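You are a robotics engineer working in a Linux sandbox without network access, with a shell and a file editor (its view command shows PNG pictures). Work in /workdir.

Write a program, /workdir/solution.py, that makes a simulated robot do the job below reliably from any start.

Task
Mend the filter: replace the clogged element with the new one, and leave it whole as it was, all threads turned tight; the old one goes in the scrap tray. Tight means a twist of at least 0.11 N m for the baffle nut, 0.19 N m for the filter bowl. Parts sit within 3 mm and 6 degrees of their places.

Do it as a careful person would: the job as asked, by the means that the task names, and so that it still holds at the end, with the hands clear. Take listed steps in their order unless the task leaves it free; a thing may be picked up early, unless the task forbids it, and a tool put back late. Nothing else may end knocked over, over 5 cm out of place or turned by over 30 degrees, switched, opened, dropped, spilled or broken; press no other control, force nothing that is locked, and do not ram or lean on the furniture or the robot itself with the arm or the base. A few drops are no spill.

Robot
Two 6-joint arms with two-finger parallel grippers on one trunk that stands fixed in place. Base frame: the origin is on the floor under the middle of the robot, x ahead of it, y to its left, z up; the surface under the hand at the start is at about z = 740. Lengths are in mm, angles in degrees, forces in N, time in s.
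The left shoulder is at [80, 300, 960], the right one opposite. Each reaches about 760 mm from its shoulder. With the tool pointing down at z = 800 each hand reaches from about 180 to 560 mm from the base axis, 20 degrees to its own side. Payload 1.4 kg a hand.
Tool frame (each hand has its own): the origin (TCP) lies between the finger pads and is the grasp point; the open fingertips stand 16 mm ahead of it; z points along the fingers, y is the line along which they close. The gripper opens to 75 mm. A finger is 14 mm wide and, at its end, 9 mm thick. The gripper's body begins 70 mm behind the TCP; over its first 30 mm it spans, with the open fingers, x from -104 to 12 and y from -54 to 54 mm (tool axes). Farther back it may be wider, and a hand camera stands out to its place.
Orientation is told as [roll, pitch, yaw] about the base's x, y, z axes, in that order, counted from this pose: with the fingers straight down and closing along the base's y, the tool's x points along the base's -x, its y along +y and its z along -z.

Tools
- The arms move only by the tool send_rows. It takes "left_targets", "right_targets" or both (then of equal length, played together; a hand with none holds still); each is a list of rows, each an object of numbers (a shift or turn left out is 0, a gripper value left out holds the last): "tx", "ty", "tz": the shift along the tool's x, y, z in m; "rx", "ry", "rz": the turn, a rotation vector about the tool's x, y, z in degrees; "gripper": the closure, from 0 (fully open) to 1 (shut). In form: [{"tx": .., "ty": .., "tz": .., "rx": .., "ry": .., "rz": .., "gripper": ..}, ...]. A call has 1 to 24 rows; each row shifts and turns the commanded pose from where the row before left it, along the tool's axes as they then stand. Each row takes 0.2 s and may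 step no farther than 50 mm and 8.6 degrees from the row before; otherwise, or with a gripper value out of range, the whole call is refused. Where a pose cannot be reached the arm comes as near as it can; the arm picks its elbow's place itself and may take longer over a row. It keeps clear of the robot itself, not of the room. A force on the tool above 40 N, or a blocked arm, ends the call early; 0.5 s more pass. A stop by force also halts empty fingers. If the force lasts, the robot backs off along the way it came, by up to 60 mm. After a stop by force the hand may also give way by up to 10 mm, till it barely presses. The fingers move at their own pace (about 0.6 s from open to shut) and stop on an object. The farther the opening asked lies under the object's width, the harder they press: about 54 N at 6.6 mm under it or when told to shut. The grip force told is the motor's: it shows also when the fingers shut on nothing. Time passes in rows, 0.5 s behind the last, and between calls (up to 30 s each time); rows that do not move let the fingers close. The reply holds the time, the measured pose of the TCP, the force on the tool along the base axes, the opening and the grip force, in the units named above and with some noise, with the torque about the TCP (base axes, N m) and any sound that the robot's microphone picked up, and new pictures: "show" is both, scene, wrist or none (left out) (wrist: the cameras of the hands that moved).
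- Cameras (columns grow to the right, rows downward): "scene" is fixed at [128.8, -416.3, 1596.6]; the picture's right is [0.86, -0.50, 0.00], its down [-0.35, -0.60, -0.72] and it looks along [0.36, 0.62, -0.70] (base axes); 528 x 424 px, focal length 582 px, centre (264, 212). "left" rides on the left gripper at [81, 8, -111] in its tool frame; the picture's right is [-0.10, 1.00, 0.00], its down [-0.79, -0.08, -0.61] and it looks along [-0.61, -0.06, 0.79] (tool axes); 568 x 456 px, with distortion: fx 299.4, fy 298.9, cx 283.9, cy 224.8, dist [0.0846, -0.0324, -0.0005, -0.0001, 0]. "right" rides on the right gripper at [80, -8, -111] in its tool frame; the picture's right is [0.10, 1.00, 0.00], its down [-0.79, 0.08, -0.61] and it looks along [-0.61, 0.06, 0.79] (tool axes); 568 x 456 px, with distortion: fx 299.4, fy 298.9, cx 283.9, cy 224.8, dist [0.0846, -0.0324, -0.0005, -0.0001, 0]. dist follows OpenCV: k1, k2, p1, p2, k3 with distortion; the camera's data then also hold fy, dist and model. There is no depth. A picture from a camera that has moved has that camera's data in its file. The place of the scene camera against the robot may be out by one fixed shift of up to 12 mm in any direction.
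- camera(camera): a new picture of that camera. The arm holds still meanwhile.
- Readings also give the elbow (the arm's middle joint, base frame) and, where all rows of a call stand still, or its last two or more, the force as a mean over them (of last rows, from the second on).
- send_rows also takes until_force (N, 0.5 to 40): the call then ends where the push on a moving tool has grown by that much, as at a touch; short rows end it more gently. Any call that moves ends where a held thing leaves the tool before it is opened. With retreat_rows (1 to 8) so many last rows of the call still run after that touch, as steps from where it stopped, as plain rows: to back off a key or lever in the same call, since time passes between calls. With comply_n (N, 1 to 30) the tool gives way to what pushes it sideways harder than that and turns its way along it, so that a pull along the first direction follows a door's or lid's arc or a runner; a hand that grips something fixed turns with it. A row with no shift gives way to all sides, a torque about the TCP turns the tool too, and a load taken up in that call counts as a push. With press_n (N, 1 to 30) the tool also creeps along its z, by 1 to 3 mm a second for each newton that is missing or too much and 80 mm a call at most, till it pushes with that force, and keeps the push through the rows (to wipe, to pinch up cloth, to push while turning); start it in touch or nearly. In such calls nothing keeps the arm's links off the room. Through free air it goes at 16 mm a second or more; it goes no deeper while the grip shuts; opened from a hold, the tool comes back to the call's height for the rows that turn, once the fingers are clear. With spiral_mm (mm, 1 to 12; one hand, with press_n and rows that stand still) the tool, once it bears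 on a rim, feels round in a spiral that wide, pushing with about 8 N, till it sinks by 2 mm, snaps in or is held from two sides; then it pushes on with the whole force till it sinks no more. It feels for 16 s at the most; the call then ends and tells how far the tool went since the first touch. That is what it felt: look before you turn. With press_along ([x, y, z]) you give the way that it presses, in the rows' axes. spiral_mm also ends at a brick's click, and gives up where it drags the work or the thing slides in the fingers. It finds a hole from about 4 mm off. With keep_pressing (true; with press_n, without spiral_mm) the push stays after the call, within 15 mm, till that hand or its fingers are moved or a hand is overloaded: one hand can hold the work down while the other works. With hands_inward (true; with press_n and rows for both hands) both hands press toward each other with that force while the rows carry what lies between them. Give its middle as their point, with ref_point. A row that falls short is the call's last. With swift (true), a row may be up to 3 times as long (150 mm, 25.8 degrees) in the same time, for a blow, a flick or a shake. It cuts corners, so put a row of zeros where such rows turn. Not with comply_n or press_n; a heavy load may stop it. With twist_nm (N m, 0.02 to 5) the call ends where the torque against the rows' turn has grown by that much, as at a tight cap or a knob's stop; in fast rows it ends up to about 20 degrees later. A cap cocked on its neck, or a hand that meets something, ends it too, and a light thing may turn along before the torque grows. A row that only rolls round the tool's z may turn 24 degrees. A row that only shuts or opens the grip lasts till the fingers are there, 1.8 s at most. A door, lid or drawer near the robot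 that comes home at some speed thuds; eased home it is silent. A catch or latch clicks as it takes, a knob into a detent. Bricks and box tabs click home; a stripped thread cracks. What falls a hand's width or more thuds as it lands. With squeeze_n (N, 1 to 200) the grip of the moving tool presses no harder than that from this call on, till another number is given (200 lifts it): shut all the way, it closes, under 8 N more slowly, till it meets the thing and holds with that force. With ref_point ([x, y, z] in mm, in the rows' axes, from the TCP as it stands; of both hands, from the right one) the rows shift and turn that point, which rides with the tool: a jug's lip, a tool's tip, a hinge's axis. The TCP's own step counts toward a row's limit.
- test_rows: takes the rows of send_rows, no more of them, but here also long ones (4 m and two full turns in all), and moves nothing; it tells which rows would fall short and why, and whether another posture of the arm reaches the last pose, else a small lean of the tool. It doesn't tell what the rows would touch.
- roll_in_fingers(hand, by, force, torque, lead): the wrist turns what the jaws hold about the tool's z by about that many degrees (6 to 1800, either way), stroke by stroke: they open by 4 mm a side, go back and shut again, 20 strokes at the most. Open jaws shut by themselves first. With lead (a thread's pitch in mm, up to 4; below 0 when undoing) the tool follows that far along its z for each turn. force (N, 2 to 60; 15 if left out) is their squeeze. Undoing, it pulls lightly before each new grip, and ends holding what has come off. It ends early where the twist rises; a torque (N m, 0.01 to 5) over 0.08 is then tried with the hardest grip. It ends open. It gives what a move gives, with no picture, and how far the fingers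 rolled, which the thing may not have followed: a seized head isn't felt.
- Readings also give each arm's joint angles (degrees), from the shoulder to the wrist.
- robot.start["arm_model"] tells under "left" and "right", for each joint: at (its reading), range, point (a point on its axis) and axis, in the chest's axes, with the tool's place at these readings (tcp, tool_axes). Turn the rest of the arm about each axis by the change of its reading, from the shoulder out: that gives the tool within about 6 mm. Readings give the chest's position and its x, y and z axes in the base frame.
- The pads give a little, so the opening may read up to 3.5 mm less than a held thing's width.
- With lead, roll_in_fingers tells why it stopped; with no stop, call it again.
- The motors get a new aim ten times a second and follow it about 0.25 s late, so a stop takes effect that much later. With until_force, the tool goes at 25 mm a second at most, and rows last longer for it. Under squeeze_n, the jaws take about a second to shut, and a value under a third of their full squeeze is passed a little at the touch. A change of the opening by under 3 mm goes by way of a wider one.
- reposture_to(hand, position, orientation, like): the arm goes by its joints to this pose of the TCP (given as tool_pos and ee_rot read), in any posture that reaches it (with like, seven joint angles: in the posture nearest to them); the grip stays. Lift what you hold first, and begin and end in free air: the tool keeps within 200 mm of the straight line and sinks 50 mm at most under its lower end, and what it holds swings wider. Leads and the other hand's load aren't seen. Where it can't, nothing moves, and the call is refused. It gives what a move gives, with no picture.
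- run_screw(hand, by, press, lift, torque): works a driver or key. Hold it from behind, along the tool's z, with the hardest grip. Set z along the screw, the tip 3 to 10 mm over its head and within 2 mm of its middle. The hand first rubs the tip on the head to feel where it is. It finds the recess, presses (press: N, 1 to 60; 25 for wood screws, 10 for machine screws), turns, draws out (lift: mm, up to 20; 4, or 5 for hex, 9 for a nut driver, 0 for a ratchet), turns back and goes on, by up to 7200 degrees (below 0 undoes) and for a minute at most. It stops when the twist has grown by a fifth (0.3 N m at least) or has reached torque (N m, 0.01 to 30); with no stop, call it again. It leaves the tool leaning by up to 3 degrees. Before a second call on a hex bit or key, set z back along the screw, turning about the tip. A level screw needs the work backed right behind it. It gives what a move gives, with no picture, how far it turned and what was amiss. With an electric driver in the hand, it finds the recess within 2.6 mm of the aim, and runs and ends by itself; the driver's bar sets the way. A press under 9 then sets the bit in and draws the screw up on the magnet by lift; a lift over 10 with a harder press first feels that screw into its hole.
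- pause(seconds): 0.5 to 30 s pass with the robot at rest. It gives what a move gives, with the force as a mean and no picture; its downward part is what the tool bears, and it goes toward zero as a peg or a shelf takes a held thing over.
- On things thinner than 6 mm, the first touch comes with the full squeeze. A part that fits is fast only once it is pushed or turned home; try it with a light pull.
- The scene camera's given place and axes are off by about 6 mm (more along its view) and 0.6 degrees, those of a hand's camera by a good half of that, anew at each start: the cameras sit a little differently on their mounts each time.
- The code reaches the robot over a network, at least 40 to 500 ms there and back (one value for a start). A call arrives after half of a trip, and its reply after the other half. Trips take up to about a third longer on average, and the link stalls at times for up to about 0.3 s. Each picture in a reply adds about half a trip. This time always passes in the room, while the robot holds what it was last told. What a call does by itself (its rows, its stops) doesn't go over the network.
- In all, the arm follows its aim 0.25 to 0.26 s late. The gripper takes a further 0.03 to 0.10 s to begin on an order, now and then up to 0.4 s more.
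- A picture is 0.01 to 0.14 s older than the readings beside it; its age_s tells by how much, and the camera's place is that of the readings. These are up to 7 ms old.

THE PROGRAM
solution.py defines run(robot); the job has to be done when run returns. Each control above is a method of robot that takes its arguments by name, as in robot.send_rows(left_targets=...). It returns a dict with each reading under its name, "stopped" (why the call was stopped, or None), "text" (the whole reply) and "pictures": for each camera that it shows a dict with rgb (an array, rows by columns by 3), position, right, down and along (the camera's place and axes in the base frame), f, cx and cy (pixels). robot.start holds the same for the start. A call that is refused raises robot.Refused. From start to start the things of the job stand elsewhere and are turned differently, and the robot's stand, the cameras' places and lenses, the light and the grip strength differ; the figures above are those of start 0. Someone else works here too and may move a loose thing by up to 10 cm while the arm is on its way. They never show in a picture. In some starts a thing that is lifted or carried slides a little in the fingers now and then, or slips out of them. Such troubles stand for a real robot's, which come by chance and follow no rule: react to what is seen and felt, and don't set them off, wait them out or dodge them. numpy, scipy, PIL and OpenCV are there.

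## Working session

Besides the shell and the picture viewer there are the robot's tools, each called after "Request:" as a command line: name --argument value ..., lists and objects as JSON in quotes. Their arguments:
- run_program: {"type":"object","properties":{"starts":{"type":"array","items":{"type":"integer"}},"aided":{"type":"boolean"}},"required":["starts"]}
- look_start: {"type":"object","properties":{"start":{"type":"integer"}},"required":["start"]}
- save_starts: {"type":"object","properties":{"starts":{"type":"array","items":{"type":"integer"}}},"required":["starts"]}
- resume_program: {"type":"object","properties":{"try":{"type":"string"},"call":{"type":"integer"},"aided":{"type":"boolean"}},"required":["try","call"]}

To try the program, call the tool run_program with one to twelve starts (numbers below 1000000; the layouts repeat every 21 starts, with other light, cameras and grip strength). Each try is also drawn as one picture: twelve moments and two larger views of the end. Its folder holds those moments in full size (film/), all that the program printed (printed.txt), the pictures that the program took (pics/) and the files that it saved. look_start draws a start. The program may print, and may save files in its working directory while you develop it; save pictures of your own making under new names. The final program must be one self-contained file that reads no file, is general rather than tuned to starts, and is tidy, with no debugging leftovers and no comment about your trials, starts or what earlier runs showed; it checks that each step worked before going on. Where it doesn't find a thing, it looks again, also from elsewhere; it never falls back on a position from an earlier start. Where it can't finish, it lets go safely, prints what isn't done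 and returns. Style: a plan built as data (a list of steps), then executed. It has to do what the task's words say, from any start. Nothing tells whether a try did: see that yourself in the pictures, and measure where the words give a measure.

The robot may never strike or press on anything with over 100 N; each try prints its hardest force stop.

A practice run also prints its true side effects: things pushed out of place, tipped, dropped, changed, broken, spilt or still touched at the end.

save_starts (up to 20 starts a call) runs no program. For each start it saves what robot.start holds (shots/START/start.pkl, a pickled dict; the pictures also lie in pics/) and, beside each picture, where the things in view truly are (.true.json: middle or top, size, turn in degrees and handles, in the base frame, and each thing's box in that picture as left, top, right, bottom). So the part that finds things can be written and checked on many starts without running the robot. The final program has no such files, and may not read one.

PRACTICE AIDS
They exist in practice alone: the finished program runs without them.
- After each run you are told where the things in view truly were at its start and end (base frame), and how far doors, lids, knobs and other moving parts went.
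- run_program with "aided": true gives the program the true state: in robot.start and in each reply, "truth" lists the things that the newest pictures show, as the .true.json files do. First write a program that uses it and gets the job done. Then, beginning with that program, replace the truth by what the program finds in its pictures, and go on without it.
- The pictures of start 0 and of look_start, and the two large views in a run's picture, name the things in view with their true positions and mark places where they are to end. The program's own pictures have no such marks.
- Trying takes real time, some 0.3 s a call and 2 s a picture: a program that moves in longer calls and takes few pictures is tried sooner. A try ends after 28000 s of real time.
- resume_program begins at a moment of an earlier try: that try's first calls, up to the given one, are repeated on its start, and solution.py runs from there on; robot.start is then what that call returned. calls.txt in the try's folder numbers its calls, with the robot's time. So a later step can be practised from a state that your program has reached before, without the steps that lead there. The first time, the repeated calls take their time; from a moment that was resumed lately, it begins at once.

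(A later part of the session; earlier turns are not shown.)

```bash
cd /workdir && cat parts/p5_job.py
```

```text
# ------------------------------------------------------------------ the job

TILT = 30.0  # lean of the fingers; it keeps the hand's body over the filter
SWING = 65.0  # half of a turning stroke
TRAVEL = 180.0  # height over the table at which the tool clears everything but the leaflet
SURVEY = [(450, 100), (450, -70), (450, 270), (450, -240), (330, 0), (560, 150), (560, -150), (330, 180), (330, -180)]


def hover(pose, lift):
    """The pose drawn back and up, so that the camera still sees its place."""
    return shifted(pose, lift * (UP - 0.5 * level(heading(-pose[:3, 0]))))


def orbit(pose, centre, by, rise=0.0):
    """Poses that turn the tool about the upright through centre."""
    count = int(abs(by) / 7.3) + 1
    return [frame(centre + share * rise * UP, turn(share * by * UP)) @ frame(-centre) @ pose
            for share in np.arange(1, count + 1) / count]


def holding_at(grip, foot, yaw):
    """The tool's pose at which the held part stands upright with its foot there."""
    rotation = tool_at(foot, yaw, np.degrees(np.arctan2(-grip[0, 2], -grip[2, 2])))[:3, :3]
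    return frame(foot - rotation @ grip[:3, 3], rotation)


class Job:
    """The actions of the plan. Each one skips what is done already, so that a step can be tried again."""

    def __init__(self, robot):
        self.robot = robot
        self.arms = [Arm(robot, side) for side in ("left", "right")]
        self.worker = self.arms[0]
        self.active = None
        self.bench = Bench()
        self.scrapped = False

    @property
    def axis(self):
        return self.bench.filter[:3, 3]

    def holder(self, part):
        return next((arm for arm in self.arms if arm.load is part), None)

    # ---- moving about

    def rest(self, arm):
        side = np.sign(arm.pivots[0, 1])
        self.travel(arm, tool_at([290, side * 320, TABLE + 240], 0, 15))

    def use(self, arm):
        """Gives the bench to one arm at a time."""
        if self.active not in (None, arm):
            self.rest(self.active)
        self.active = arm

    def travel(self, arm, goal, **options):
        """Goes up, across and down to the goal."""
        high = [hover(pose, max(TABLE + TRAVEL - pose[2, 3], 0)) for pose in (arm.pose, goal)]
        arm.move(*high, goal, speed=30, **options)

    # ---- looking

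    def locate(self, arm, reach=14):
        """Takes a picture and corrects the arm's readings by where it shows the filter."""
        shot, place = arm.look(), self.bench.filter
        cover = [drum(27, 55, 156)] if BOWL in self.bench.fitted else []
        if arm.load:
            cover.append(apply(inv(place) @ arm.pose @ arm.grip, drum(arm.load.radius + 1, 0, arm.load.height)))
        for wide in (reach, 44):
            if arm.locate(shot, lambda eye: filter_outline(eye, cover), place, wide):
                return shot
        raise Trouble("the filter isn't where it was")

    def peer(self, point):
        """A picture of the table round the point from high above, or None where no arm gets there."""
        for arm in sorted(self.arms, key=lambda arm: apart(arm.pivots[0], point) - 120 * (arm is self.active)):
            yaw = arm.radial(point)
            pose = tool_at(np.r_[point[:2], TABLE + 250] - 100 * level(yaw), yaw, 15)
            if arm.reaches([pose]):
                self.use(arm)
                self.travel(arm, pose)
                shot = arm.look()
                if self.bench.filter is not None:
                    arm.locate(shot, whole_outline if BOWL in self.bench.fitted else filter_outline,
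                               self.bench.filter, 36)
                    self.bench.add(shot)
                return shot
        return None

    def hunt(self, name, spot_it, hint=None):
        """Looks round the bench, nearest to the hint first, till spot_it finds the thing in a picture."""
        points = [np.array([x, y, TABLE]) for x, y in SURVEY]
        if hint is not None:
            points = [hint] + sorted(points, key=lambda point: apart(point, hint))
        for point in points:
            shot = self.peer(point)
            found = None if shot is None else spot_it(shot)
            if found is not None:
                return found
        raise Trouble(f"the {name} can't be found")

    def on_filter(self, shot, part, height):
        """The part's pose in the filter's frame, if the picture shows it there near that height."""
        front = turn(heading(self.axis - shot.pose[:3, 3]) * UP)
        fit = fit_near(shot, part.outline, frame(self.axis + height * UP, front), [1.5, 1.5, 4, 1.5, 1.5, 0.01])
        return frame(-self.axis) @ fit.pose if fit.share > 0.6 else None

    def check_grip(self, arm, shot, firm=False):
        """Finds how the part lies in the fingers; firm expects it where it was, unless the picture says no."""
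        searches = [([0.5, 0.3, 0.5, 0.3, 0.5, 0.01], 0)] * firm + [([4, 1, 4, 1, 4, 0.01], 20)]
        for spread, reach in searches:
            fit = fit_near(shot, arm.load.outline, arm.pose @ arm.grip, spread, reach)
            if fit.share > 0.6:
                arm.grip = inv(arm.pose) @ fit.pose
                return

    # ---- the survey

    def get_ready(self):
        for arm in self.arms:
            arm.sync()
            arm.move(shifted(arm.pose, [-30, 0, 70]))
            self.rest(arm)
            if not any(arm.find_fingers(arm.look()) for _ in range(3)):
                print(f"The {arm.side} camera doesn't show the fingers clearly.")

    def find_filter(self):
        if self.bench.filter is None:
            self.bench.filter = self.hunt("filter", spot_filter)

    def map_bench(self):
        """Maps the table round the filter, and finds the tray and the new element."""
        bench = self.bench
        for offset in ((-40, 150, 0), (-70, 0, 0), (-40, -150, 0)):
            shot = self.peer(apply(bench.filter, offset))
            if shot is not None:
                tray, element = bench.spot_tray(shot), spot_part(shot, ELEMENT)
                bench.tray = bench.tray if tray is None else tray
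                if element is not None:
                    bench.spots[ELEMENT] = element
        if bench.tray is None:
            bench.tray = self.hunt("scrap tray", bench.spot_tray)
        if ELEMENT not in bench.spots:
            bench.spots[ELEMENT] = self.hunt(ELEMENT.name, lambda shot: spot_part(shot, ELEMENT))

    def choose_worker(self):
        """Of the arms that can turn the threads, the one nearer to the tray does the work."""
        able = [arm for arm in self.arms if all(
            arm.reaches(orbit(self.grasp_on_filter(arm, part, part.seat, SWING), self.axis, -2 * SWING))
            for part in (BOWL, NUT))]
        if not able:
            raise Trouble("no arm reaches round the filter")
        self.worker = min(able, key=lambda arm: apart(arm.pivots[0], self.bench.tray[:3, 3]))

    # ---- taking and setting down

    def grasp_on_filter(self, arm, part, height, swing=0.0):
        return tool_at(self.axis + (height + part.hold) * UP, arm.radial(self.axis) + swing, TILT)

    def close_on(self, arm, part, foot):
        arm.jaws(0, part.squeeze)
        if abs(arm.width - part.width) > 5:
            raise Trouble(f"the fingers missed the {part.name}")
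        self.take_up(arm, part, foot)

    def take_up(self, arm, part, foot):
        arm.load, arm.grip = part, inv(arm.pose) @ frame(foot, turn(heading(-arm.pose[:3, 0]) * UP))

    def let_go(self, arm, width):
        arm.load = None
        arm.jaws(width)

    def best_pose(self, part, options):
        """Of (cost, arm, pose), the arm and pose that leave the most room round the hand and can be reached."""
        heights = self.bench.heights(part)
        rated = []
        for cost, arm, pose in options:
            poses = [hover(pose, lift) for lift in (110, 45, 0)]
            room = self.bench.clearance(heights, poses, part.opening)
            if room > 2:
                rated.append((cost - min(room, 25), arm, poses))
        for merit, arm, poses in sorted(rated, key=lambda option: option[0]):
            if arm.reaches([hover(poses[-1], TRAVEL - part.hold)] + poses + [shifted(poses[-1], 60 * UP)]):
                note_text(f"best_pose {arm.side} merit {merit:.1f} at {poses[-1][:3, 3]} yaw {heading(-poses[-1][:3, 0]):.0f} tilt {np.degrees(np.arccos(-poses[-1][2, 2])):.0f}")
                return arm, poses[-1]
        return None

    def fetch(self, part):
        """Picks the part up from the table, with an arm that can bring it to the filter."""
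        bench = self.bench
        if self.holder(part) or part in bench.fitted:
            return
        spot = bench.spots[part] = self.hunt(part.name, lambda shot: spot_part(shot, part), bench.spots.get(part))
        options = [(0.05 * abs(swing) + 0.5 * abs(tilt - TILT) + 4 * (arm is not self.worker), arm,
                    tool_at(spot + part.hold * UP, arm.radial(spot) + swing, tilt))
                   for arm in ([self.worker] if part.thread else self.arms) for tilt in (TILT, 20, 38)
                   if arm.reaches([tool_at(self.axis + (z + part.hold) * UP, arm.radial(self.axis), tilt)
                                   for z in (130, part.seat)])
                   for swing in range(-75, 76, 15)]
        choice = self.best_pose(part, options)
        if choice is None:
            raise Trouble(f"no hand can get at the {part.name}")
        arm, grasp = choice
        self.use(arm)
        self.travel(arm, hover(grasp, 120), jaws=part.opening)
        arm.sync()
        for lift in (part.height - part.hold + 30, 0, None):
            foot = standing(arm.look(), part, spot)
            if foot is None:
                raise Trouble(f"the {part.name} has been moved")
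            grasp, spot = shifted(grasp, foot - spot), foot
            if lift is None:
                arm.trim(np.zeros(3), grasp[:3, 3], within=1.0)
            else:
                arm.move(hover(grasp, lift + 2), speed=12)
        self.close_on(arm, part, spot)
        del bench.spots[part]
        arm.move(shifted(arm.pose, 25 * UP), speed=10)
        self.check_grip(arm, arm.look())

    def set_down(self, arm, spot, yaw, surface):
        """Stands the held part on the spot, if that is still free, and draws back."""
        part = arm.load
        self.travel(arm, hover(holding_at(arm.grip, spot, yaw), 130))
        for lift in (60, 8):
            shot = arm.look()
            self.check_grip(arm, shot)
            if lift > 50 and not shows_only(shot, surface, disc(spot, part.radius + 8)):
                return False
            arm.move(hover(holding_at(arm.grip, spot, yaw), lift), speed=15)
        arm.move(holding_at(arm.grip, spot - 4 * UP, yaw), speed=4)
        arm.relax()
        self.let_go(arm, part.opening)
        arm.move(hover(arm.pose, 80), speed=15)
        return True

    def set_aside(self, part):
        bench, arm = self.bench, self.holder(part)
        if arm is None:
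            return
        for spot in bench.free_spots(part):
            choice = self.best_pose(part, [(0.05 * abs(swing), arm, holding_at(arm.grip, spot, arm.radial(spot) + swing))
                                           for swing in range(-45, 46, 15)])
            if choice and self.set_down(arm, spot, heading(-choice[1][:3, 0]), "table"):
                foot = standing(arm.look(), part, spot)
                bench.spots[part] = spot if foot is None else foot
                if foot is None:
                    raise Trouble(f"the {part.name} doesn't stand where it was put")
                return
        raise Trouble(f"there is no room for the {part.name}")

    def scrap(self, part):
        """Stands the part in the tray and sees that it is there."""
        bench, arm = self.bench, self.holder(part)
        if self.scrapped:
            return
        for _ in range(3):
            spots = [apply(bench.tray, (x, y, 4)) for x in (0, -25, 25) for y in (0, -12, 12)]
            spots = [spot for spot in spots if arm.reaches(
                [hover(holding_at(arm.grip, spot, arm.radial(spot)), lift) for lift in (150, 60, 0)])]
            if spots and self.set_down(arm, spots[0], arm.radial(spots[0]), "tray"):
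                self.scrapped = not shows_only(arm.look(), "tray", disc(spots[0] + 10 * UP, 25))
                if not self.scrapped:
                    raise Trouble(f"the {part.name} isn't in the tray")
                return
            bench.tray = self.hunt("scrap tray", bench.spot_tray, bench.tray[:3, 3])
        raise Trouble("the tray is out of reach")

    # ---- work on the filter

    def reach_for(self, part):
        """Brings the open fingers round a part on the filter, and tells at what height it sits."""
        arm = self.worker
        self.use(arm)
        height = part.seat
        self.travel(arm, hover(self.grasp_on_filter(arm, part, height), 75), jaws=part.opening)
        arm.sync()
        for lift in (30, 0):
            pose = self.on_filter(self.locate(arm, 30), part, height)
            if pose is None:
                raise Trouble(f"the {part.name} doesn't show on the filter")
            height = pose[2, 3]
            arm.move(hover(self.grasp_on_filter(arm, part, height), lift), speed=12)
        self.locate(arm)
        return height

    def regrip(self, part, height, swing):
        """Opens the fingers and swings them round the part; returns the pose for the next grip."""
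        arm = self.worker
        grasp = self.grasp_on_filter(arm, part, height, swing)
        arm.load = None
        arm.move(grasp, jaws=part.opening if arm.width < part.opening - 5 else None)
        return grasp

    def is_free(self, arm):
        """Pulls lightly at the gripped part; one that is off its thread comes along."""
        before = arm.pose
        arm.follow([shifted(before, 4 * UP), shifted(before, 8 * UP)])
        note_text(f"rise {arm.pose[2, 3] - before[2, 3]:.1f}")
        if arm.pose[2, 3] - before[2, 3] > 4:
            return True
        arm.relax()
        return False

    def unscrew(self, part, height):
        arm, thread = self.worker, part.thread
        rise = thread.pitch * 2 * SWING / 360
        for stroke in range(int(1.6 * (thread.entry - part.seat) / rise)):
            grasp = self.regrip(part, height, -SWING)
            if stroke % 4 == 0:
                arm.sync()
                self.locate(arm)
                arm.trim(np.zeros(3), grasp[:3, 3], within=1.2, tries=2)
            arm.follow(orbit(grasp, self.axis, 2 * SWING, rise), wait=1, jaws=0, squeeze=part.squeeze)
            if abs(arm.width - part.width) > 5:
                raise Trouble(f"the fingers missed the {part.name}")
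            height = min(height + rise, thread.entry)
            if height > thread.entry - 1.5:
                self.take_up(arm, part, self.axis + height * UP)
                if self.is_free(arm):
                    return
        raise Trouble(f"the {part.name} doesn't come off")

    def take_off(self, part):
        """Frees a part from the filter and lifts it clear."""
        bench, arm = self.bench, self.worker
        if part not in bench.fitted:
            return
        height = self.reach_for(part)
        if part.thread:
            self.unscrew(part, height)
        else:
            arm.trim(np.zeros(3), self.grasp_on_filter(arm, part, height)[:3, 3], within=1.0)
            self.close_on(arm, part, self.axis + height * UP)
        yaw = heading(-arm.pose[:3, 0])
        arm.move(holding_at(arm.grip, self.axis + 122 * UP, yaw), speed=8, wait=0)
        bench.fitted.remove(part)
        arm.move(holding_at(arm.grip, self.axis + 130 * UP, arm.radial(self.axis)))
        self.check_grip(arm, self.locate(arm))

    def centre(self, arm, foot, within):
        """Looks at the held part and the filter, and brings the part's foot to the given place."""
        self.check_grip(arm, self.locate(arm))
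        arm.trim(arm.grip[:3, 3], foot, within)

    def put_on(self, part):
        """Lowers the held part onto the filter till it rests there, centred."""
        arm = self.holder(part)
        if part in self.bench.fitted:
            return
        radial = arm.radial(self.axis)
        yaw = radial + np.clip(wrapped(heading(self.bench.filter[:3, 0]) - radial), -25, 25)
        self.travel(arm, hover(holding_at(arm.grip, self.axis + 125 * UP, yaw), 30))
        arm.sync()
        self.check_grip(arm, self.locate(arm, 30))
        arm.move(holding_at(arm.grip, self.axis + 128 * UP, yaw), speed=12)
        if part.thread:
            yaw = radial + SWING + 8
            arm.move(holding_at(arm.grip, self.axis + 126 * UP, yaw))
        self.check_grip(arm, self.locate(arm))
        rest = part.thread.entry if part.thread else part.seat
        for height in part.stages:
            arm.move(holding_at(arm.grip, self.axis + (height + 2) * UP, yaw), speed=6)
            self.centre(arm, self.axis + height * UP, 1.0)
        for miss in ((0, 0), (0.8, 0), (-0.8, 0), (0, 0.8), (0, -0.8)):
            above = self.axis + part.stages[-1] * UP + (0.7 + miss[0]) * level(radial) + miss[1] * level(radial + 90)
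            self.centre(arm, above, 0.35)
            arm.sink(part.stages[-1] - rest + 5)
            self.check_grip(arm, self.locate(arm))
            foot = (arm.pose @ arm.grip)[:3, 3] - self.axis
            note_text(f"foot {foot}")
            note_truth(self.robot)
            if norm(foot[:2]) < (1.2 if part.thread else 2.0) and foot[2] < rest + 1.2:
                self.bench.fitted.append(part)
                return
            arm.move(holding_at(arm.grip, self.axis + (part.stages[-1] + 3) * UP, yaw), speed=4)
        raise Trouble(f"the {part.name} doesn't go into its place")

    def leave_seated(self, part):
        """Lets go of a part on the filter and sees that it sits in its place."""
        arm = self.active
        if arm.load:
            arm.relax()
        self.let_go(arm, part.opening)
        arm.move(hover(arm.pose, 12), speed=8)
        pose = self.on_filter(self.locate(arm), part, part.seat)
        note_text(f"seated {None if pose is None else pose[:3, 3]}")
        note_truth(self.robot)
        if pose is None or norm(pose[:2, 3]) > 2.5 or abs(pose[2, 3] - part.seat) > 2:
            raise Trouble(f"the {part.name} doesn't sit in its place")

    def start_thread(self, part):
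        """Turns the part under a light push till its thread has taken."""
        arm, thread = self.worker, part.thread
        for stroke in range(5):
            if stroke:
                grasp = self.regrip(part, thread.entry, SWING + 8)
                self.locate(arm)
                arm.trim(np.zeros(3), grasp[:3, 3], within=0.6)
                note_truth(self.robot)
                self.close_on(arm, part, self.axis + thread.entry * UP)
            start = holding_at(arm.grip, self.axis + thread.entry * UP, heading(-arm.pose[:3, 0]))
            arm.follow(orbit(start, self.axis, -2 * (SWING + 8)), push=2.5)
            self.check_grip(arm, self.locate(arm))
            note_text(f"foot {(arm.pose @ arm.grip)[:3, 3] - self.axis}")
            note_truth(self.robot)
            if not self.is_free(arm):
                return
            self.centre(arm, self.axis + part.stages[-1] * UP + 0.7 * level(arm.radial(self.axis)), 0.35)
            arm.sink(part.stages[-1] - thread.entry + 5)
            arm.relax()
        raise Trouble(f"the thread of the {part.name} doesn't take")

    def run_down(self, part):
        """Turns the part down, with a grip so light that it slips before the thread could strip."""
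        arm, thread = self.worker, part.thread
        drop = thread.pitch * 2 * SWING / 360
        height = thread.entry - drop
        for stroke in range(int((height - part.seat) / drop - 0.6)):
            grasp = self.regrip(part, height, SWING)
            if stroke % 4 == 0:
                arm.sync()
                self.locate(arm)
                arm.trim(np.zeros(3), grasp[:3, 3], within=1.2, tries=2)
            arm.follow(orbit(grasp, self.axis, -2 * SWING, -drop), jaws=0, squeeze=10)
            height -= drop
            if arm.twist > 0.15:
                return

    def tighten(self, part):
        """Turns on in short steps till the thread resists with the full torque."""
        arm = self.worker
        for _ in range(6):
            grasp = self.regrip(part, part.seat + 0.5, SWING)
            self.locate(arm)
            arm.trim(np.zeros(3), grasp[:3, 3], within=1.0, tries=2)
            arm.jaws(0, part.squeeze)
            left = 2 * SWING
            while left > 0:
                step = 18 if arm.twist < 0.1 else 8 if arm.twist < 0.2 else 4
                poses = orbit(grasp, self.axis, -step)
                arm.follow(poses, wait=3)
                grasp, left = poses[-1], left - step
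                if arm.twist > part.thread.torque:
                    return
        raise Trouble(f"the {part.name} doesn't get tight")
```

```bash
cd /workdir && cat parts/p1_vision.py
```

```text
from dataclasses import dataclass
from typing import Callable

import cv2
import numpy as np
from numpy.linalg import inv, norm
from scipy.spatial.transform import Rotation

TABLE = 740.0
UP = np.array([0.0, 0.0, 1.0])
DOWN_TOOL = np.diag([-1.0, 1.0, -1.0])
LIGHT, RED, BLUE = np.eye(3)
WARM = RED - 0.5 * BLUE


# ------------------------------------------------------------------ poses

def turn(vector):
    """Rotation matrix of a rotation vector in degrees."""
    return cv2.Rodrigues(np.radians(np.asarray(vector, float)))[0]


def turn_of(rotation):
    return np.degrees(Rotation.from_matrix(rotation).as_rotvec())


def frame(position=(0, 0, 0), rotation=np.eye(3)):
    pose = np.eye(4)
    pose[:3, :3], pose[:3, 3] = rotation, position
    return pose


def apply(pose, points):
    return np.asarray(points, float) @ pose[:3, :3].T + pose[:3, 3]


def shifted(pose, twist):
    """The pose moved by twist[:3] and turned on the spot by twist[3:], in the outer axes."""
    twist = np.r_[twist, np.zeros(6 - len(twist))]
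    return frame(pose[:3, 3] + twist[:3], turn(twist[3:]) @ pose[:3, :3])


def gap(start, goal):
    """The twist that takes one pose to another."""
    return np.r_[goal[:3, 3] - start[:3, 3], turn_of(goal[:3, :3] @ start[:3, :3].T)]


def heading(vector):
    return np.degrees(np.arctan2(vector[1], vector[0]))


def level(angle):
    return np.array([np.cos(np.radians(angle)), np.sin(np.radians(angle)), 0.0])


def wrapped(angle):
    return (angle + 180) % 360 - 180


def apart(one, other):
    """Level distance between points."""
    return norm((one - other)[..., :2], axis=-1)


def tool_at(point, yaw, tilt):
    """Tool pose whose fingers lean from straight down by tilt toward the heading yaw."""
    return frame(point, turn([0, 0, yaw]) @ turn([0, -tilt, 0]) @ DOWN_TOOL)


# ------------------------------------------------------------------ edges and pictures
# An edge sample has four rows: point, tangent, outward direction, and the mix of the
# channels LIGHT, RED and BLUE that rises outward.

def line(start, end, outward, mix, count):
    start, end = np.array(start, float), np.array(end, float)
    edges = np.zeros((count, 4, 3))
    edges[:, 0] = start + np.outer((np.arange(count) + 0.5) / count, end - start)
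    edges[:, 1], edges[:, 2], edges[:, 3] = (end - start) / norm(end - start), outward, mix
    return edges


def arc(radius, z, middle, half, outward, mix, count):
    """Part of a circle round the z axis; outward is given as (radial, axial)."""
    radial = np.array([level(middle + half * (2 * (i + 0.5) / count - 1)) for i in range(count)])
    edges = np.zeros((count, 4, 3))
    edges[:, 0], edges[:, 1] = radius * radial + z * UP, np.cross(UP, radial)
    edges[:, 2], edges[:, 3] = outward[0] * radial + outward[1] * UP, mix
    return edges


def flanks(eye, radius, low, high, mix, count):
    """The two straight outlines of a cylinder round the z axis."""
    half = np.degrees(np.arccos(min(radius / max(norm(eye[:2]), 1e-6), 0.99)))
    sides = [level(heading(eye) + sign * half) for sign in (-1, 1)]
    return np.concatenate([line(radius * u + low * UP, radius * u + high * UP, u, mix, count) for u in sides])


def drum(radius, low, high):
    return np.array([radius * level(a) + z * UP for a in range(0, 360, 20) for z in (low, high)])


def block(half_x, half_y, low, high):
    return np.array([(i * half_x, j * half_y, z) for i in (-1, 1) for j in (-1, 1) for z in (low, high)], float)


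def carried(pose, edges):
    edges = edges.copy()
    edges[:, :3] = edges[:, :3] @ pose[:3, :3].T
    edges[:, 0] += pose[:3, 3]
    return edges


class Shot:
    """One picture: its lens, its pose, and the part of it that the hand hides."""

    def __init__(self, picture):
        self.rgb = np.asarray(picture["rgb"])
        r, g, b = np.moveaxis(self.rgb.astype(np.float32), 2, 0)
        self.channels = cv2.GaussianBlur(np.dstack([(r + g + b) / 3, r - g, b - (r + g) / 2]), (0, 0), 0.6)
        self.focal = np.array([picture["f"], picture.get("fy", picture["f"])])
        self.centre = np.array([picture["cx"], picture["cy"]])
        self.dist = np.array(picture.get("dist", np.zeros(5)), float)
        self.size = np.array(self.rgb.shape[1::-1])
        u, _, vt = np.linalg.svd(np.array([picture["right"], picture["down"], picture["along"]]).T)
        self.pose = frame(picture["position"], u @ vt)
        self.hidden = np.zeros(self.rgb.shape[:2], np.uint8)

    def project(self, points):
        """Pixels of points given in the camera's frame."""
        xy = points[..., :2] / np.maximum(points[..., 2:], 1)
        r2 = np.minimum((xy ** 2).sum(-1, keepdims=True), 2.5)
        k1, k2, skew = self.dist[0], self.dist[1], self.dist[[3, 2]]
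        xy = xy * (1 + k1 * r2 + k2 * r2 ** 2 + 2 * (xy @ skew)[..., None]) + r2 * skew
        return xy * self.focal + self.centre

    def sample(self, pixels):
        pixels = pixels.astype(np.float32)
        return cv2.remap(self.channels, pixels[..., 0], pixels[..., 1], cv2.INTER_LINEAR,
                         borderMode=cv2.BORDER_REPLICATE)

    def cover(self, solids, grow=2):
        """Mask of convex solids given in the camera's frame."""
        mask = np.zeros(self.rgb.shape[:2], np.uint8)
        for solid in solids:
            hull = cv2.convexHull(np.round(self.project(solid)).clip(-3000, 3000).astype(np.int32))
            cv2.fillConvexPoly(mask, hull, 1)
            if grow:
                cv2.polylines(mask, [hull], True, 1, 2 * grow)
        return mask

    def shows(self, points, mask):
        pixels = np.round(self.project(points)).astype(int)
        inside = ((pixels >= 3) & (pixels < self.size - 3)).all(-1) & (points[..., 2] > 20)
        pixels = pixels.clip(0, self.size - 1)
        return inside & (mask[pixels[..., 1], pixels[..., 0]] == 0)

    def visible(self, view, layers):
        """Of layers [(edges, solids in front of them)], the samples that can be seen."""
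        return np.concatenate([
            edges[self.shows(apply(view, edges[:, 0]), self.hidden | self.cover([apply(view, s) for s in solids]))]
            for edges, solids in layers])

    def surfaces(self):
        """Masks of the brown table, of white paper and of the red tray."""
        light, red, blue = np.moveaxis(cv2.GaussianBlur(self.channels, (0, 0), 1.2), 2, 0)
        red, blue = red / (light + 1), blue / (light + 1)
        brownish = (red > 0.03) & (red < 0.4) & (blue < -0.17) & (blue > -0.55) & (light > 40) & (self.hidden == 0)
        if brownish.sum() < 1000:
            return dict(table=brownish, paper=brownish & False, tray=red > 0.55)
        bright, warm = np.median(light[brownish]), red - np.median(red[brownish])
        cool = blue - np.median(blue[brownish])
        return dict(table=(np.hypot(warm, cool) < 0.075) & (light > 0.3 * bright),
                    paper=(np.hypot(warm + 0.15, cool - 0.2) < 0.1) & (light > bright), tray=red > 0.55)

    def marks(self, points, mask):
        """Which points of the room lie in the mask, and which can be seen at all."""
        points = apply(inv(self.pose), points)
        return self.shows(points, self.hidden | ~mask), self.shows(points, self.hidden)

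    def normals(self, edges):
        pixels = self.project(edges[:, 0])
        tangent = self.project(edges[:, 0] + 0.2 * edges[:, 1]) - pixels
        outward = self.project(edges[:, 0] + 0.2 * edges[:, 2]) - pixels
        normal = tangent[:, ::-1] * [1, -1] / (norm(tangent, axis=1, keepdims=True) + 1e-9)
        return pixels, normal * np.where((normal * outward).sum(1) < 0, -1, 1)[:, None]

    def steps(self, pixels, normal, mix, span):
        """Offset and height of the best step in the picture along each normal."""
        offsets = np.arange(-span - 1, span + 1.01, 0.5)
        ray = pixels[:, None] + normal[:, None] * offsets[:, None]
        along = (normal[:, ::-1] * [1, -1])[:, None]
        profile = sum(np.einsum("ijk,ik->ij", self.sample(ray + k * along), mix) for k in (-1, 0, 1)) / 3
        slope = profile[:, 2:] - profile[:, :-2]
        before, here, after = slope[:, :-2], slope[:, 1:-1], slope[:, 2:]
        offsets = offsets[2:-2]
        merit = np.where((here >= before) & (here > after), here, 0) * np.exp(-0.5 * (offsets / span) ** 2)
        best = np.arange(len(merit)), merit.argmax(1)
        a, b, c = before[best], here[best], after[best]
        found = merit.max(1) > 0
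        fine = np.where(found, 0.25 * (a - c) / np.minimum(a - 2 * b + c, -1e-6), 0)
        return offsets[best[1]] + fine, np.where(found, b, 0)


class Fit:
    """The pose of an edge model in a picture.

    outline(eye) gives the model's layers as seen from eye; view(x) gives its pose in the
    camera for the unknowns x, which are expected at zero with the given covariance.
    """

    def __init__(self, shot, outline, view, covariance, reach=0, tries=3):
        self.shot, self.outline, self.view = shot, outline, view
        self.prior = inv(covariance)
        self.x, self.information = np.zeros(len(covariance)), np.zeros_like(covariance)
        self.share, self.count, self.merit = 0.0, 0, -np.inf
        for x in self.guesses(reach, tries):
            self.refine(x)

    def linearise(self, x):
        view = self.view(x)
        edges = self.shot.visible(view, self.outline(inv(view)[:3, 3]))
        pixels, normal = self.shot.normals(carried(view, edges))
        moved = [self.shot.project(apply(self.view(x + 0.01 * step), edges[:, 0])) for step in np.eye(len(x))]
        return edges, pixels, normal, (np.stack(moved, -1) - pixels[..., None]) / 0.01

    def guesses(self, reach, tries):
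        """Starting values: zero, and the best shifts of the whole outline within reach pixels."""
        zero = np.zeros(len(self.x))
        edges, pixels, normal, motion = self.linearise(zero)
        if not reach or len(edges) < 8:
            return [zero]
        ticks = np.arange(-reach, reach + 0.1, 2.0)
        shifts = np.stack(np.meshgrid(ticks, ticks), -1).reshape(-1, 1, 2)
        contrast = self.shot.sample(pixels + shifts + 2 * normal) - self.shot.sample(pixels + shifts - 2 * normal)
        merit = np.einsum("ijk,jk->ij", contrast, edges[:, 3]).clip(-15, 15).mean(1)
        motion = motion.reshape(-1, len(zero))
        guesses = [zero]
        for _ in range(tries):
            shift = shifts[merit.argmax(), 0]
            merit[norm(shifts[:, 0] - shift, axis=1) < 7] = -np.inf
            guesses.append(np.linalg.solve(motion.T @ motion / len(edges) + self.prior,
                                           motion.T @ np.tile(shift, len(edges)) / len(edges)))
        return guesses

    def refine(self, x):
        for span in (7, 5, 3.5, 2.5, 2, 2):
            edges, pixels, normal, motion = self.linearise(x)
            if len(edges) < 8:
                return
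            offset, height = self.shot.steps(pixels, normal, edges[:, 3], span)
            jacobian = np.einsum("ijk,ij->ik", motion, normal)
            step = np.zeros(len(x))
            for _ in range(3):
                miss = offset - jacobian @ step
                weight = np.clip((height - 1) / 3, 0, 1) / (1 + (3 * miss / span) ** 2) / 0.8 ** 2
                information = jacobian.T @ (jacobian * weight[:, None])
                step = np.linalg.solve(information + self.prior, jacobian.T @ (weight * offset) - self.prior @ x)
            x = x + step
        good = (np.abs(miss) < 0.9) & (height > 1.5)
        merit = (np.clip(height / 5, 0, 1) * np.exp(-miss ** 2)).mean() - 0.004 * x @ self.prior @ x
        if merit > self.merit:
            self.x, self.information, self.merit = x, information, merit
            self.share, self.count = good.mean(), good.sum()
            self.debug = pixels, pixels + normal * offset[:, None], good


def fit_near(shot, outline, pose, spread, reach=14):
    """Fits an outline to a thing expected at pose; spread is the expected error in the thing's own axes."""
    fit = Fit(shot, outline, lambda x: inv(shot.pose) @ pose @ frame(x[:3], turn(x[3:])), np.diag(spread) ** 2, reach)
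    fit.pose = shot.pose @ fit.view(fit.x)
    note_fit("near", fit)
    return fit


def likely_spots(shot, outline, count=4):
    """The places on the table where a round, upright thing best matches the picture."""
    eye = shot.pose[:3, 3]
    pixels = np.stack(np.meshgrid(*[np.arange(0.0, size, 3) for size in shot.size]), -1).reshape(-1, 1, 2)
    flat = cv2.undistortPoints((pixels - shot.centre) / shot.focal, np.eye(3), shot.dist)[:, 0]
    rays = np.c_[flat, np.ones(len(flat))] @ shot.pose[:3, :3].T
    rays = rays[(rays[:, 2] < -0.3 * norm(rays, axis=1)) & (norm(rays[:, :2], axis=1) > 0.05)]
    spots = eye + rays * (TABLE - eye[2]) / rays[:, 2:]
    away = rays * [1, 1, 0] / norm(rays[:, :2], axis=1, keepdims=True)
    axes = np.stack([away, np.cross(UP, away), 0 * away + UP], 1) @ shot.pose[:3, :3]
    edges = np.concatenate([layer for layer, _ in outline(np.array([-200, 0, eye[2] - TABLE]))])[::2]
    points = apply(inv(shot.pose), spots)[:, None] + edges[:, 0] @ axes
    outward = edges[:, 2] @ axes * points[..., 2:] * 2 / shot.focal[0]
    contrast = shot.sample(shot.project(points + outward)) - shot.sample(shot.project(points - outward))
    merit = (np.einsum("ijk,jk->ij", contrast, edges[:, 3]).clip(-10, 20) * shot.shows(points, shot.hidden)).mean(1)
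    best = []
    while len(best) < count and merit.max() > 7:
        best.append(spots[merit.argmax()])
        merit[apart(spots, best[-1]) < 30] = 0
    return best
```

```bash
cd /workdir && cat parts/p3_models.py parts/p4_bench.py parts/dbg.py; cat dev/e6.py dev/e8.py dev/mk.sh
```

```text
# ------------------------------------------------------------------ the things

HEAD = [block(29, 29, 5, 57), block(34, 21, 5, 36), block(10, 50, 24, 44)]


def filter_outline(eye, cover=()):
    """The filter's plate, label and socket, less what solids cover; the origin is on the table under its axis."""
    plate = []
    for side, depth, half in ((0, 40, 60), (180, 40, 60), (90, 60, 40), (270, 60, 40)):
        out, along = level(side), level(side + 90) * (half - 2)
        if eye @ out > depth + 0.15 * eye[2]:
            plate.append(line(out * depth - along, out * depth + along, out, RED + 0.3 * LIGHT, int(half * 0.4)))
        else:
            top = out * depth + 4.8 * UP
            plate.append(line(top - along, top + along, out, RED, int(half * 0.4)))
    layers = [(np.concatenate(plate), HEAD + [drum(27, 55, 68), drum(17, 60, 112), *cover]),
              (arc(23.2, 67.4, heading(eye), 115, (1, 0), LIGHT, 30), [drum(13, 64, 96), *cover])]
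    if -eye[0] - 28 > 0.3 * norm(eye - [-28, 0, 46]):
        label = [line((-28.4, -19, z), (-28.4, 19, z), s * UP, -LIGHT, 10) for z, s in ((41.1, -1), (51.7, 1))]
        label += [line((-28.4, s * 21.4, 42.5), (-28.4, s * 21.4, 50), (0, s, 0), -LIGHT, 4) for s in (-1, 1)]
        layers.append((np.concatenate(label), []))
    return layers


def bowl_outline(eye):
    """The bowl's blue ring and black knob; the origin is at its open end."""
    front = heading(eye)
    ring = [arc(26.25, 9.85, front, 70, (0, -1), -BLUE, 16), arc(23.8, 28.2, front, 70, (0, 1), -BLUE, 16),
            flanks(eye, 26.25, 12, 26, -BLUE, 6)]
    knob = [flanks(eye, 5.5, 84, 91, LIGHT, 3), arc(5.5, 82.8, front, 50, (0, -1), LIGHT, 3),
            arc(5.5, 91.9, front + 180, 50, (0, 1), LIGHT, 3)]
    return [(np.concatenate(ring + knob), [])]


def seated_bowl_outline(eye):
    return [(carried(frame(BOWL.seat * UP), edges), []) for edges, _ in bowl_outline(eye - BOWL.seat * UP)]


def whole_outline(eye):
    return filter_outline(eye, [drum(27, 55, 142)]) + seated_bowl_outline(eye)


def nut_outline(eye):
    front = heading(eye)
    return [(np.concatenate([arc(15.2, 0, front, 80, (1, -1), LIGHT, 20), flanks(eye, 15.83, 2, 11, LIGHT, 4),
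                             arc(15.2, 12.7, front + 180, 80, (1, 1), LIGHT, 20)]), [])]


def element_outline(eye):
    """The white element: its bright top face, and its grey wall against the warmer table."""
    front = heading(eye)
    return [(np.concatenate([arc(12.5, 32, front, 180, (1, 0), -LIGHT, 24), arc(8, 32, front, 180, (1, 0), LIGHT, 20),
                             arc(12.5, 0, front, 70, (1, -1), WARM, 8), flanks(eye, 12.5, 2, 28, WARM, 5)]), [])]


def clogged_outline(eye):
    """The brown element: its top face against its own darker wall and bore."""
    front = heading(eye)
    return [(np.concatenate([arc(12.5, 32, front, 80, (1, 0), -LIGHT, 12), arc(8, 32, front, 180, (1, 0), LIGHT, 20),
                             flanks(eye, 12.5, 4, 28, -WARM, 6)]), [])]


@dataclass(frozen=True)
class Thread:
    entry: float  # height of the part's foot where the thread begins
    pitch: float
    torque: float  # what it is tightened to, well above what the task asks


@dataclass(frozen=True)
class Part:
    name: str
    outline: Callable
    radius: float
    height: float
    width: float  # between the fingers
    hold: float  # height of the grasp point over the foot
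    squeeze: float
    seat: float  # height of the foot when it sits on the filter
    stages: tuple  # heights of the foot at which it is centred on its way down onto the filter
    thread: Thread = None

    @property
    def opening(self):
        return min(self.width + 29, 75)


BOWL = Part("bowl", bowl_outline, 26.3, 92, 46.3, 49, 28, 58, (116, 84, 70), Thread(64, 2, 0.45))
NUT = Part("baffle nut", nut_outline, 15.9, 12.7, 31, 16.5, 25, 95.7, (112, 105.5), Thread(101.7, 1, 0.3))
CLOGGED = Part("clogged element", clogged_outline, 12.5, 32, 25, 26, 14, 63.7, ())
ELEMENT = Part("new element", element_outline, 12.5, 32, 25, 26, 14, 63.7, (110, 80, 70))


# ------------------------------------------------------------------ the bench

def disc(centre, radius):
    """Points that cover a level disc."""
    return np.array([centre + r * level(a) for r in np.linspace(3, radius, 5) for a in range(0, 360, 20)])


def shows_only(shot, surface, points):
    """Whether the picture shows nothing but this surface at the points."""
    marked, seen = shot.marks(points, shot.surfaces()[surface])
    return seen.mean() > 0.3 and marked.sum() > 0.9 * seen.sum()


def spot_filter(shot):
    """The whole filter's pose, if the picture shows it."""
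    for spot in likely_spots(shot, seated_bowl_outline, 2):
        bowl = fit_near(shot, seated_bowl_outline, frame(spot), [8, 8, 1, 1, 1, 0.01], 6)
        if bowl.share > 0.8 and bowl.count > 35:
            spot = np.r_[bowl.pose[:2, 3], TABLE]
            yaws = heading(spot - shot.pose[:3, 3]) + np.arange(-90, 91, 10)
            fits = [fit_near(shot, whole_outline, frame(spot, turn(yaw * UP)), [5, 5, 4, 2, 2, 6], 0) for yaw in yaws]
            best = max(fits, key=lambda fit: fit.merit)
            if best.share > 0.75 and best.count > 70:
                return frame(np.r_[best.pose[:2, 3], TABLE], turn(heading(best.pose[:3, 0]) * UP))
    return None


def standing(shot, part, spot):
    """Where the part's foot is, if the picture shows it standing on the table near the spot."""
    fit = fit_near(shot, part.outline, frame(spot), [8, 8, 4, 2, 2, 0.01], 20)
    foot = fit.pose[:3, 3]
    front = heading(shot.pose[:3, 3] - foot)
    around = np.array([foot + (part.radius + 7) * level(front + a) for a in range(-90, 91, 10)])
    bare, seen = shot.marks(around, shot.surfaces()["table"])
    return foot if fit.share > 0.75 and fit.count > 30 and bare.sum() >= 0.5 * seen.sum() else None


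def spot_part(shot, part):
    feet = (standing(shot, part, spot) for spot in likely_spots(shot, part.outline))
    return next((foot for foot in feet if foot is not None), None)


class Bench:
    """A map of the table from above: where it is bare, and what stands on it."""

    CELL = 5.0
    TRAY = np.array([140.0, 110.0, 35.0])

    def __init__(self):
        ticks = np.arange(100, 900, self.CELL), np.arange(-650, 650, self.CELL), [TABLE]
        self.cells = np.stack(np.meshgrid(*ticks, indexing="ij"), -1)[:, :, 0]
        self.bare = np.zeros(self.cells.shape[:2], bool)
        self.paper = np.zeros_like(self.bare)
        self.filter = self.tray = None
        self.fitted = [CLOGGED, NUT, BOWL]
        self.spots = {}

    def add(self, shot):
        surfaces = shot.surfaces()
        self.bare |= shot.marks(self.cells, surfaces["table"])[0]
        glass = shot.cover([apply(inv(shot.pose) @ self.filter, drum(32, 0, 160))]) > 0
        behind = apply(inv(self.filter), self.cells)[..., 0] > 40
        self.paper |= behind & shot.marks(self.cells, surfaces["paper"] & ~glass)[0]

    def spot_tray(self, shot):
        """The tray's pose, if the picture shows all of it: where both its foot and its rim look red."""
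        red = shot.surfaces()["tray"]
        layers = [shot.marks(self.cells + height * UP, red)[0] for height in (0, self.TRAY[2])]
        joined = cv2.dilate((layers[0] & layers[1]).astype(np.uint8), np.ones((3, 3)), iterations=4)
        count, labels = cv2.connectedComponents(joined)
        for label in range(1, count):
            points = self.cells[layers[0] & layers[1] & (labels == label)][:, :2]
            centre, size, yaw = cv2.minAreaRect(points.astype(np.float32))
            if size[0] < size[1]:
                size, yaw = size[::-1], yaw + 90
            note_text(f"tray? {centre} {size} {yaw} {len(points)}")
            if np.abs(size - self.TRAY[:2]).max() < 16 and len(points) > 200:
                return frame([*centre, TABLE], turn(yaw * UP))
        return None

    def within(self, pose, half_x, half_y):
        return (np.abs(apply(inv(pose), self.cells)[..., :2]) < [half_x, half_y]).all(-1)

    def depth(self, mask):
        """How far each cell lies inside the mask."""
        return cv2.distanceTransform(mask.astype(np.uint8), cv2.DIST_L2, 5) * self.CELL

    def heights(self, but=None):
        """The height of what stands on each cell; the leaflet rises steeply from its edge."""
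        paper = cv2.morphologyEx((self.paper & ~self.bare).astype(np.uint8), cv2.MORPH_OPEN, np.ones((4, 4)))
        paper = cv2.morphologyEx(paper, cv2.MORPH_CLOSE, np.ones((25, 25)))
        bare = cv2.morphologyEx(self.bare.astype(np.uint8), cv2.MORPH_OPEN, np.ones((5, 5)))
        heights = paper * np.minimum(4 * self.depth(bare == 0), 280)
        stack = max([104] + [part.seat + part.height for part in self.fitted])
        things = [(self.within(self.filter, 40, 60), 6), (self.within(self.filter, 36, 52), 45),
                  (self.within(self.filter, 29, 29), 68),
                  (apart(self.cells, self.filter[:3, 3]) < (27 if BOWL in self.fitted else 17), stack)]
        things += [(apart(self.cells, spot) < part.radius + 2, part.height)
                   for part, spot in self.spots.items() if part is not but]
        if self.tray is not None:
            things.append((self.within(self.tray, *self.TRAY[:2] / 2 + 3), self.TRAY[2]))
        for mask, height in things:
            heights = np.maximum(heights, mask * height)
        return heights

    def clearance(self, heights, poses, width):
        """The least gap between the hand at these poses and what stands on the table."""
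        near = (heights > 0) & (apart(self.cells, poses[-1][:3, 3]) < 260)
        balls = hand_balls(width)
        centres = np.concatenate([apply(pose, balls[:, :3]) for pose in poses])[:, None]
        above = np.maximum(centres[..., 2] - TABLE - heights[near], 0)
        gaps = np.hypot(apart(centres, self.cells[near]), above).min(1, initial=1e3)
        return (gaps - np.tile(balls[:, 3], len(poses))).min()

    def free_spots(self, part):
        """Bare places near the filter to set a part down, the roomiest first."""
        room = self.depth(self.bare & (self.heights(part) == 0)) - part.radius
        away = apart(self.cells, self.filter[:3, 3])
        others = [apart(self.cells, spot) for other, spot in self.spots.items() if other is not part]
        merit = np.minimum(room, 55) + 0.5 * np.min(others + [0 * room + 120], 0) - 0.15 * away
        merit[(room < 20) | (away < 100) | (away > 260)] = -np.inf
        while merit.max() > -np.inf:
            spot = self.cells[np.unravel_index(merit.argmax(), merit.shape)]
            merit[apart(self.cells, spot) < 25] = -np.inf
            yield spot


import pickle, os
np.set_printoptions(precision=2, suppress=True, linewidth=220)
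LOG = []
SHOTS = []
QUIET = [False]


def note(arm, reply):
    h = arm.side
    r = {k: v for k, v in reply.items() if k not in ("pictures",)}
    LOG.append(dict(side=h, q=arm.q.copy(), aim=arm.aim_q.copy(), pose=arm.pose, reply=r, error=arm.error.copy()))
    extra = [x for x in reply["text"].split("\n") if not x.startswith(("left_", "right_", "time", "chest", "left joints", "right joints"))]
    if not QUIET[0] or extra or reply["stopped"]:
        print(f"  {arm.robot.count} t={reply['time']:.1f} {h[0]} p={arm.pose[:3, 3]} lead={arm.aim_q - arm.q} F={reply[h + '_force']} T={reply[h + '_ft_torque']} w={arm.width} g={reply[h + '_grasp_force']}", reply["stopped"] or "", extra or "")


def note_shot(arm, shot):
    shot.index = len(SHOTS)
    SHOTS.append(dict(side=arm.side, shot=dict(vars(shot), channels=None), q=arm.q.copy(), width=arm.width, mount=arm.mount, told=arm.forward(arm.q)[0], pose=arm.pose, time=arm.reply["time"], truth=getattr(arm.robot, "last_truth", None), fits=[]))


def note_fit(name, fit):
    if fit.share > .5 or name != "near": print(f"  fit#{getattr(fit.shot, 'index', -1)} {name} x={fit.x} share={fit.share:.2f} n={fit.count} merit={fit.merit:.2f}")
    if hasattr(fit.shot, "index"):
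        SHOTS[fit.shot.index]["fits"].append((name, fit.view(fit.x), getattr(fit, "debug", None), fit.share))


class Spy:
    def __init__(self, robot):
        self.robot, self.start, self.Refused = robot, robot.start, robot.Refused
        self.last_truth = robot.start.get("truth")
        self.count = 0

    def __getattr__(self, name):
        def call(**kw):
            r = getattr(self.robot, name)(**kw)
            self.count += 1
            if "truth" in r:
                self.last_truth = r["truth"]
            return r
        return call


def truth(robot, name):
    for t in robot.last_truth or []:
        if t["name"] == name and "centre" in t:
            return t


def show_truth(robot, *names):
    for n in names:
        t = truth(robot, n)
        if t:
            print("  TRUTH", n, t["centre"], "yaw", t["yaw"], "tilt", t["tilt"], t["foot_top_z"])


def dump(**more):
    pickle.dump(dict(log=LOG, shots=SHOTS, **more), open("log.pkl", "wb"))


def checkpoint(name, robot, state):
    class P(pickle.Pickler):
        def persistent_id(self, o):
            if o is robot: return ("robot", "")
            if isinstance(o, Part): return ("global", next(k for k in ("BOWL", "NUT", "CLOGGED", "ELEMENT") if globals()[k] is o))
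            if isinstance(o, type) and o.__name__ in CLASSES: return ("global", o.__name__)
    with open(f"cp_{name}.pkl", "wb") as f:
        P(f).dump((robot.count, state))
    print(f"CHECKPOINT {name} call {robot.count}")


def resume(path, robot):
    import glob
    class U(pickle.Unpickler):
        def persistent_load(self, k):
            return robot if k[0] == "robot" else globals()[k[1]]
    count, state = U(open(glob.glob("/workdir/runs/" + path)[0], "rb")).load()
    if robot is not None:
        robot.count = count
    return state


CLASSES = ("Arm", "Job", "Bench")


def restore(path, robot):
    import glob
    robot.count, state = pickle.load(open(glob.glob("/workdir/runs/" + path)[0], "rb"))
    def build(o):
        if isinstance(o, dict) and "__class__" in o:
            new = object.__new__(globals()[o["__class__"]])
            vars(new).update({k: build(v) for k, v in o.items() if k != "__class__"}, robot=robot)
            return new
        return {k: build(v) for k, v in o.items()} if isinstance(o, dict) else [build(v) for v in o] if isinstance(o, list) else o
    return build(state)


def note_text(text):
    print("   ", text)


def note_truth(robot):
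    show_truth(robot, "baffle nut", "filter bowl", "element", "clogged element")


def run(robot):
    robot = Spy(robot)
    try:
        S = restore("008*/cp_nut_off.pkl", robot)
        a, place = S["a"], S["place"]
        class F: start = pickle.load(open("/workdir/shots/3/start.pkl", "rb"))
        job = Job(F)
        job.robot = job.arms[1].robot = robot
        job.arms[0] = job.worker = job.active = a
        a.load, a.grip = NUT, inv(tool_at(18 * UP, 0, 30))
        b = job.bench
        b.filter, b.fitted, b.spots = place, [CLOGGED], {BOWL: np.array([282., -49, 740])}
        a.sync()
        r = job.arms[1]
        r.sync(); r.move(shifted(r.pose, [-30, 0, 70])); job.rest(r); r.find_fingers(r.look())
        job.put_on(NUT)
        a.relax(); job.let_go(a, 60); job.locate(a); note_truth(robot)
        a.read(robot.pause(seconds=2)); job.locate(a); note_truth(robot)
        job.close_on(a, NUT, job.axis + 101.7 * UP); job.locate(a); note_truth(robot)
        print("free", job.is_free(a))
        a.move(holding_at(a.grip, job.axis + 122 * UP, heading(-a.pose[:3, 0])), speed=8)
        b.fitted.remove(NUT)
        steps = [("map_bench",), ("set_aside", NUT), ("take_off", CLOGGED), ("scrap", CLOGGED), ("fetch", ELEMENT), ("put_on", ELEMENT), ("leave_seated", ELEMENT),
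                 ("fetch", NUT), ("put_on", NUT), ("start_thread", NUT), ("run_down", NUT), ("tighten", NUT), ("leave_seated", NUT),
                 ("fetch", BOWL), ("put_on", BOWL), ("start_thread", BOWL), ("run_down", BOWL), ("tighten", BOWL), ("leave_seated", BOWL)]
        for i, (name, *args) in enumerate(steps):
            checkpoint(f"{i}", robot, job)
            print("=====", i, name, [x.name for x in args])
            getattr(job, name)(*args)
        job.rest(a)
    finally:
        dump()


def setup(robot):
    S = restore("008*/cp_nut_off.pkl", robot)
    a, place = S["a"], S["place"]
    class F: start = pickle.load(open("/workdir/shots/3/start.pkl", "rb"))
    job = Job(F)
    a.real = job.arms[1].real
    job.robot = job.arms[1].robot = robot
    job.arms[0] = job.worker = job.active = a
    a.load, a.grip = NUT, inv(tool_at(18 * UP, 0, 30))
    b = job.bench
    b.filter, b.fitted, b.spots = place, [CLOGGED], {BOWL: np.array([282., -49, 740])}
    a.sync()
    return job, a


def run(robot):
    robot = Spy(robot)
    try:
        job, a = setup(robot)
        C = job.axis; yaw = a.radial(C)
        def look(t):
            job.check_grip(a, job.locate(a), True)
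            p = a.pose @ a.grip
            print(t, "est", p[:3, 3] - C, np.degrees(p[:2, 2])); show_truth(robot, "baffle nut")
        job.check_grip(a, job.locate(a))
        for k, off in enumerate([(0, 0), (2.5, 0), (0, -2.5), (-2, 2), (0, 0), (2.5, 0), (0, -2.5), (-2, 2)]):
            print("=======", k, off)
            a.sync()
            a.move(holding_at(a.grip, C + 122 * UP, yaw), speed=8)
            goal = C + [*off, 106.5]
            a.move(holding_at(a.grip, goal + 2 * UP, yaw), speed=4)
            for i in range(3):
                look("servo")
                miss = goal - (a.pose @ a.grip)[:3, 3]
                if norm(miss[:2]) < 0.7: break
                a.trim(a.grip[:3, 3], goal - UP * (miss[2] if miss[2] > -2 else 0), 0.3, 1)
            if k < 4:
                r = robot.send_rows(left_targets=[{"tx": 0.0}] * 2, press_n=4, spiral_mm=4, press_along=(-UP @ a.pose[:3, :3]).tolist())
                a.read(r); note(a, r)
                look("spiral")
                a.sync()
            else:
                a.sink((a.pose @ a.grip)[2, 3] - C[2] - 101.7 + 3)
                look("sunk")
                P = holding_at(a.grip, C + 101.7 * UP, yaw)
                a.follow([shifted(P, (5 - t / 200) * level(t)) for t in range(0, 900, 45)] + [P], push=2.5)
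                look("wiggled")
            if k in (0, 1, 4):
                a.follow(orbit(holding_at(a.grip, C + 101.7 * UP, yaw), C, 65), push=3)
                look("orbit")
                a.relax(); job.let_go(a, 60); job.locate(a); show_truth(robot, "baffle nut")
                a.jaws(0, 25); a.load = NUT; job.check_grip(a, job.locate(a))
                look("regrip")
            a.move(shifted(a.pose, 14 * UP), speed=4)
    finally:
        dump()
cd /workdir; cat parts/p[1-5]*.py parts/dbg.py "$@" > solution.py; python3 -m py_compile solution.py
```

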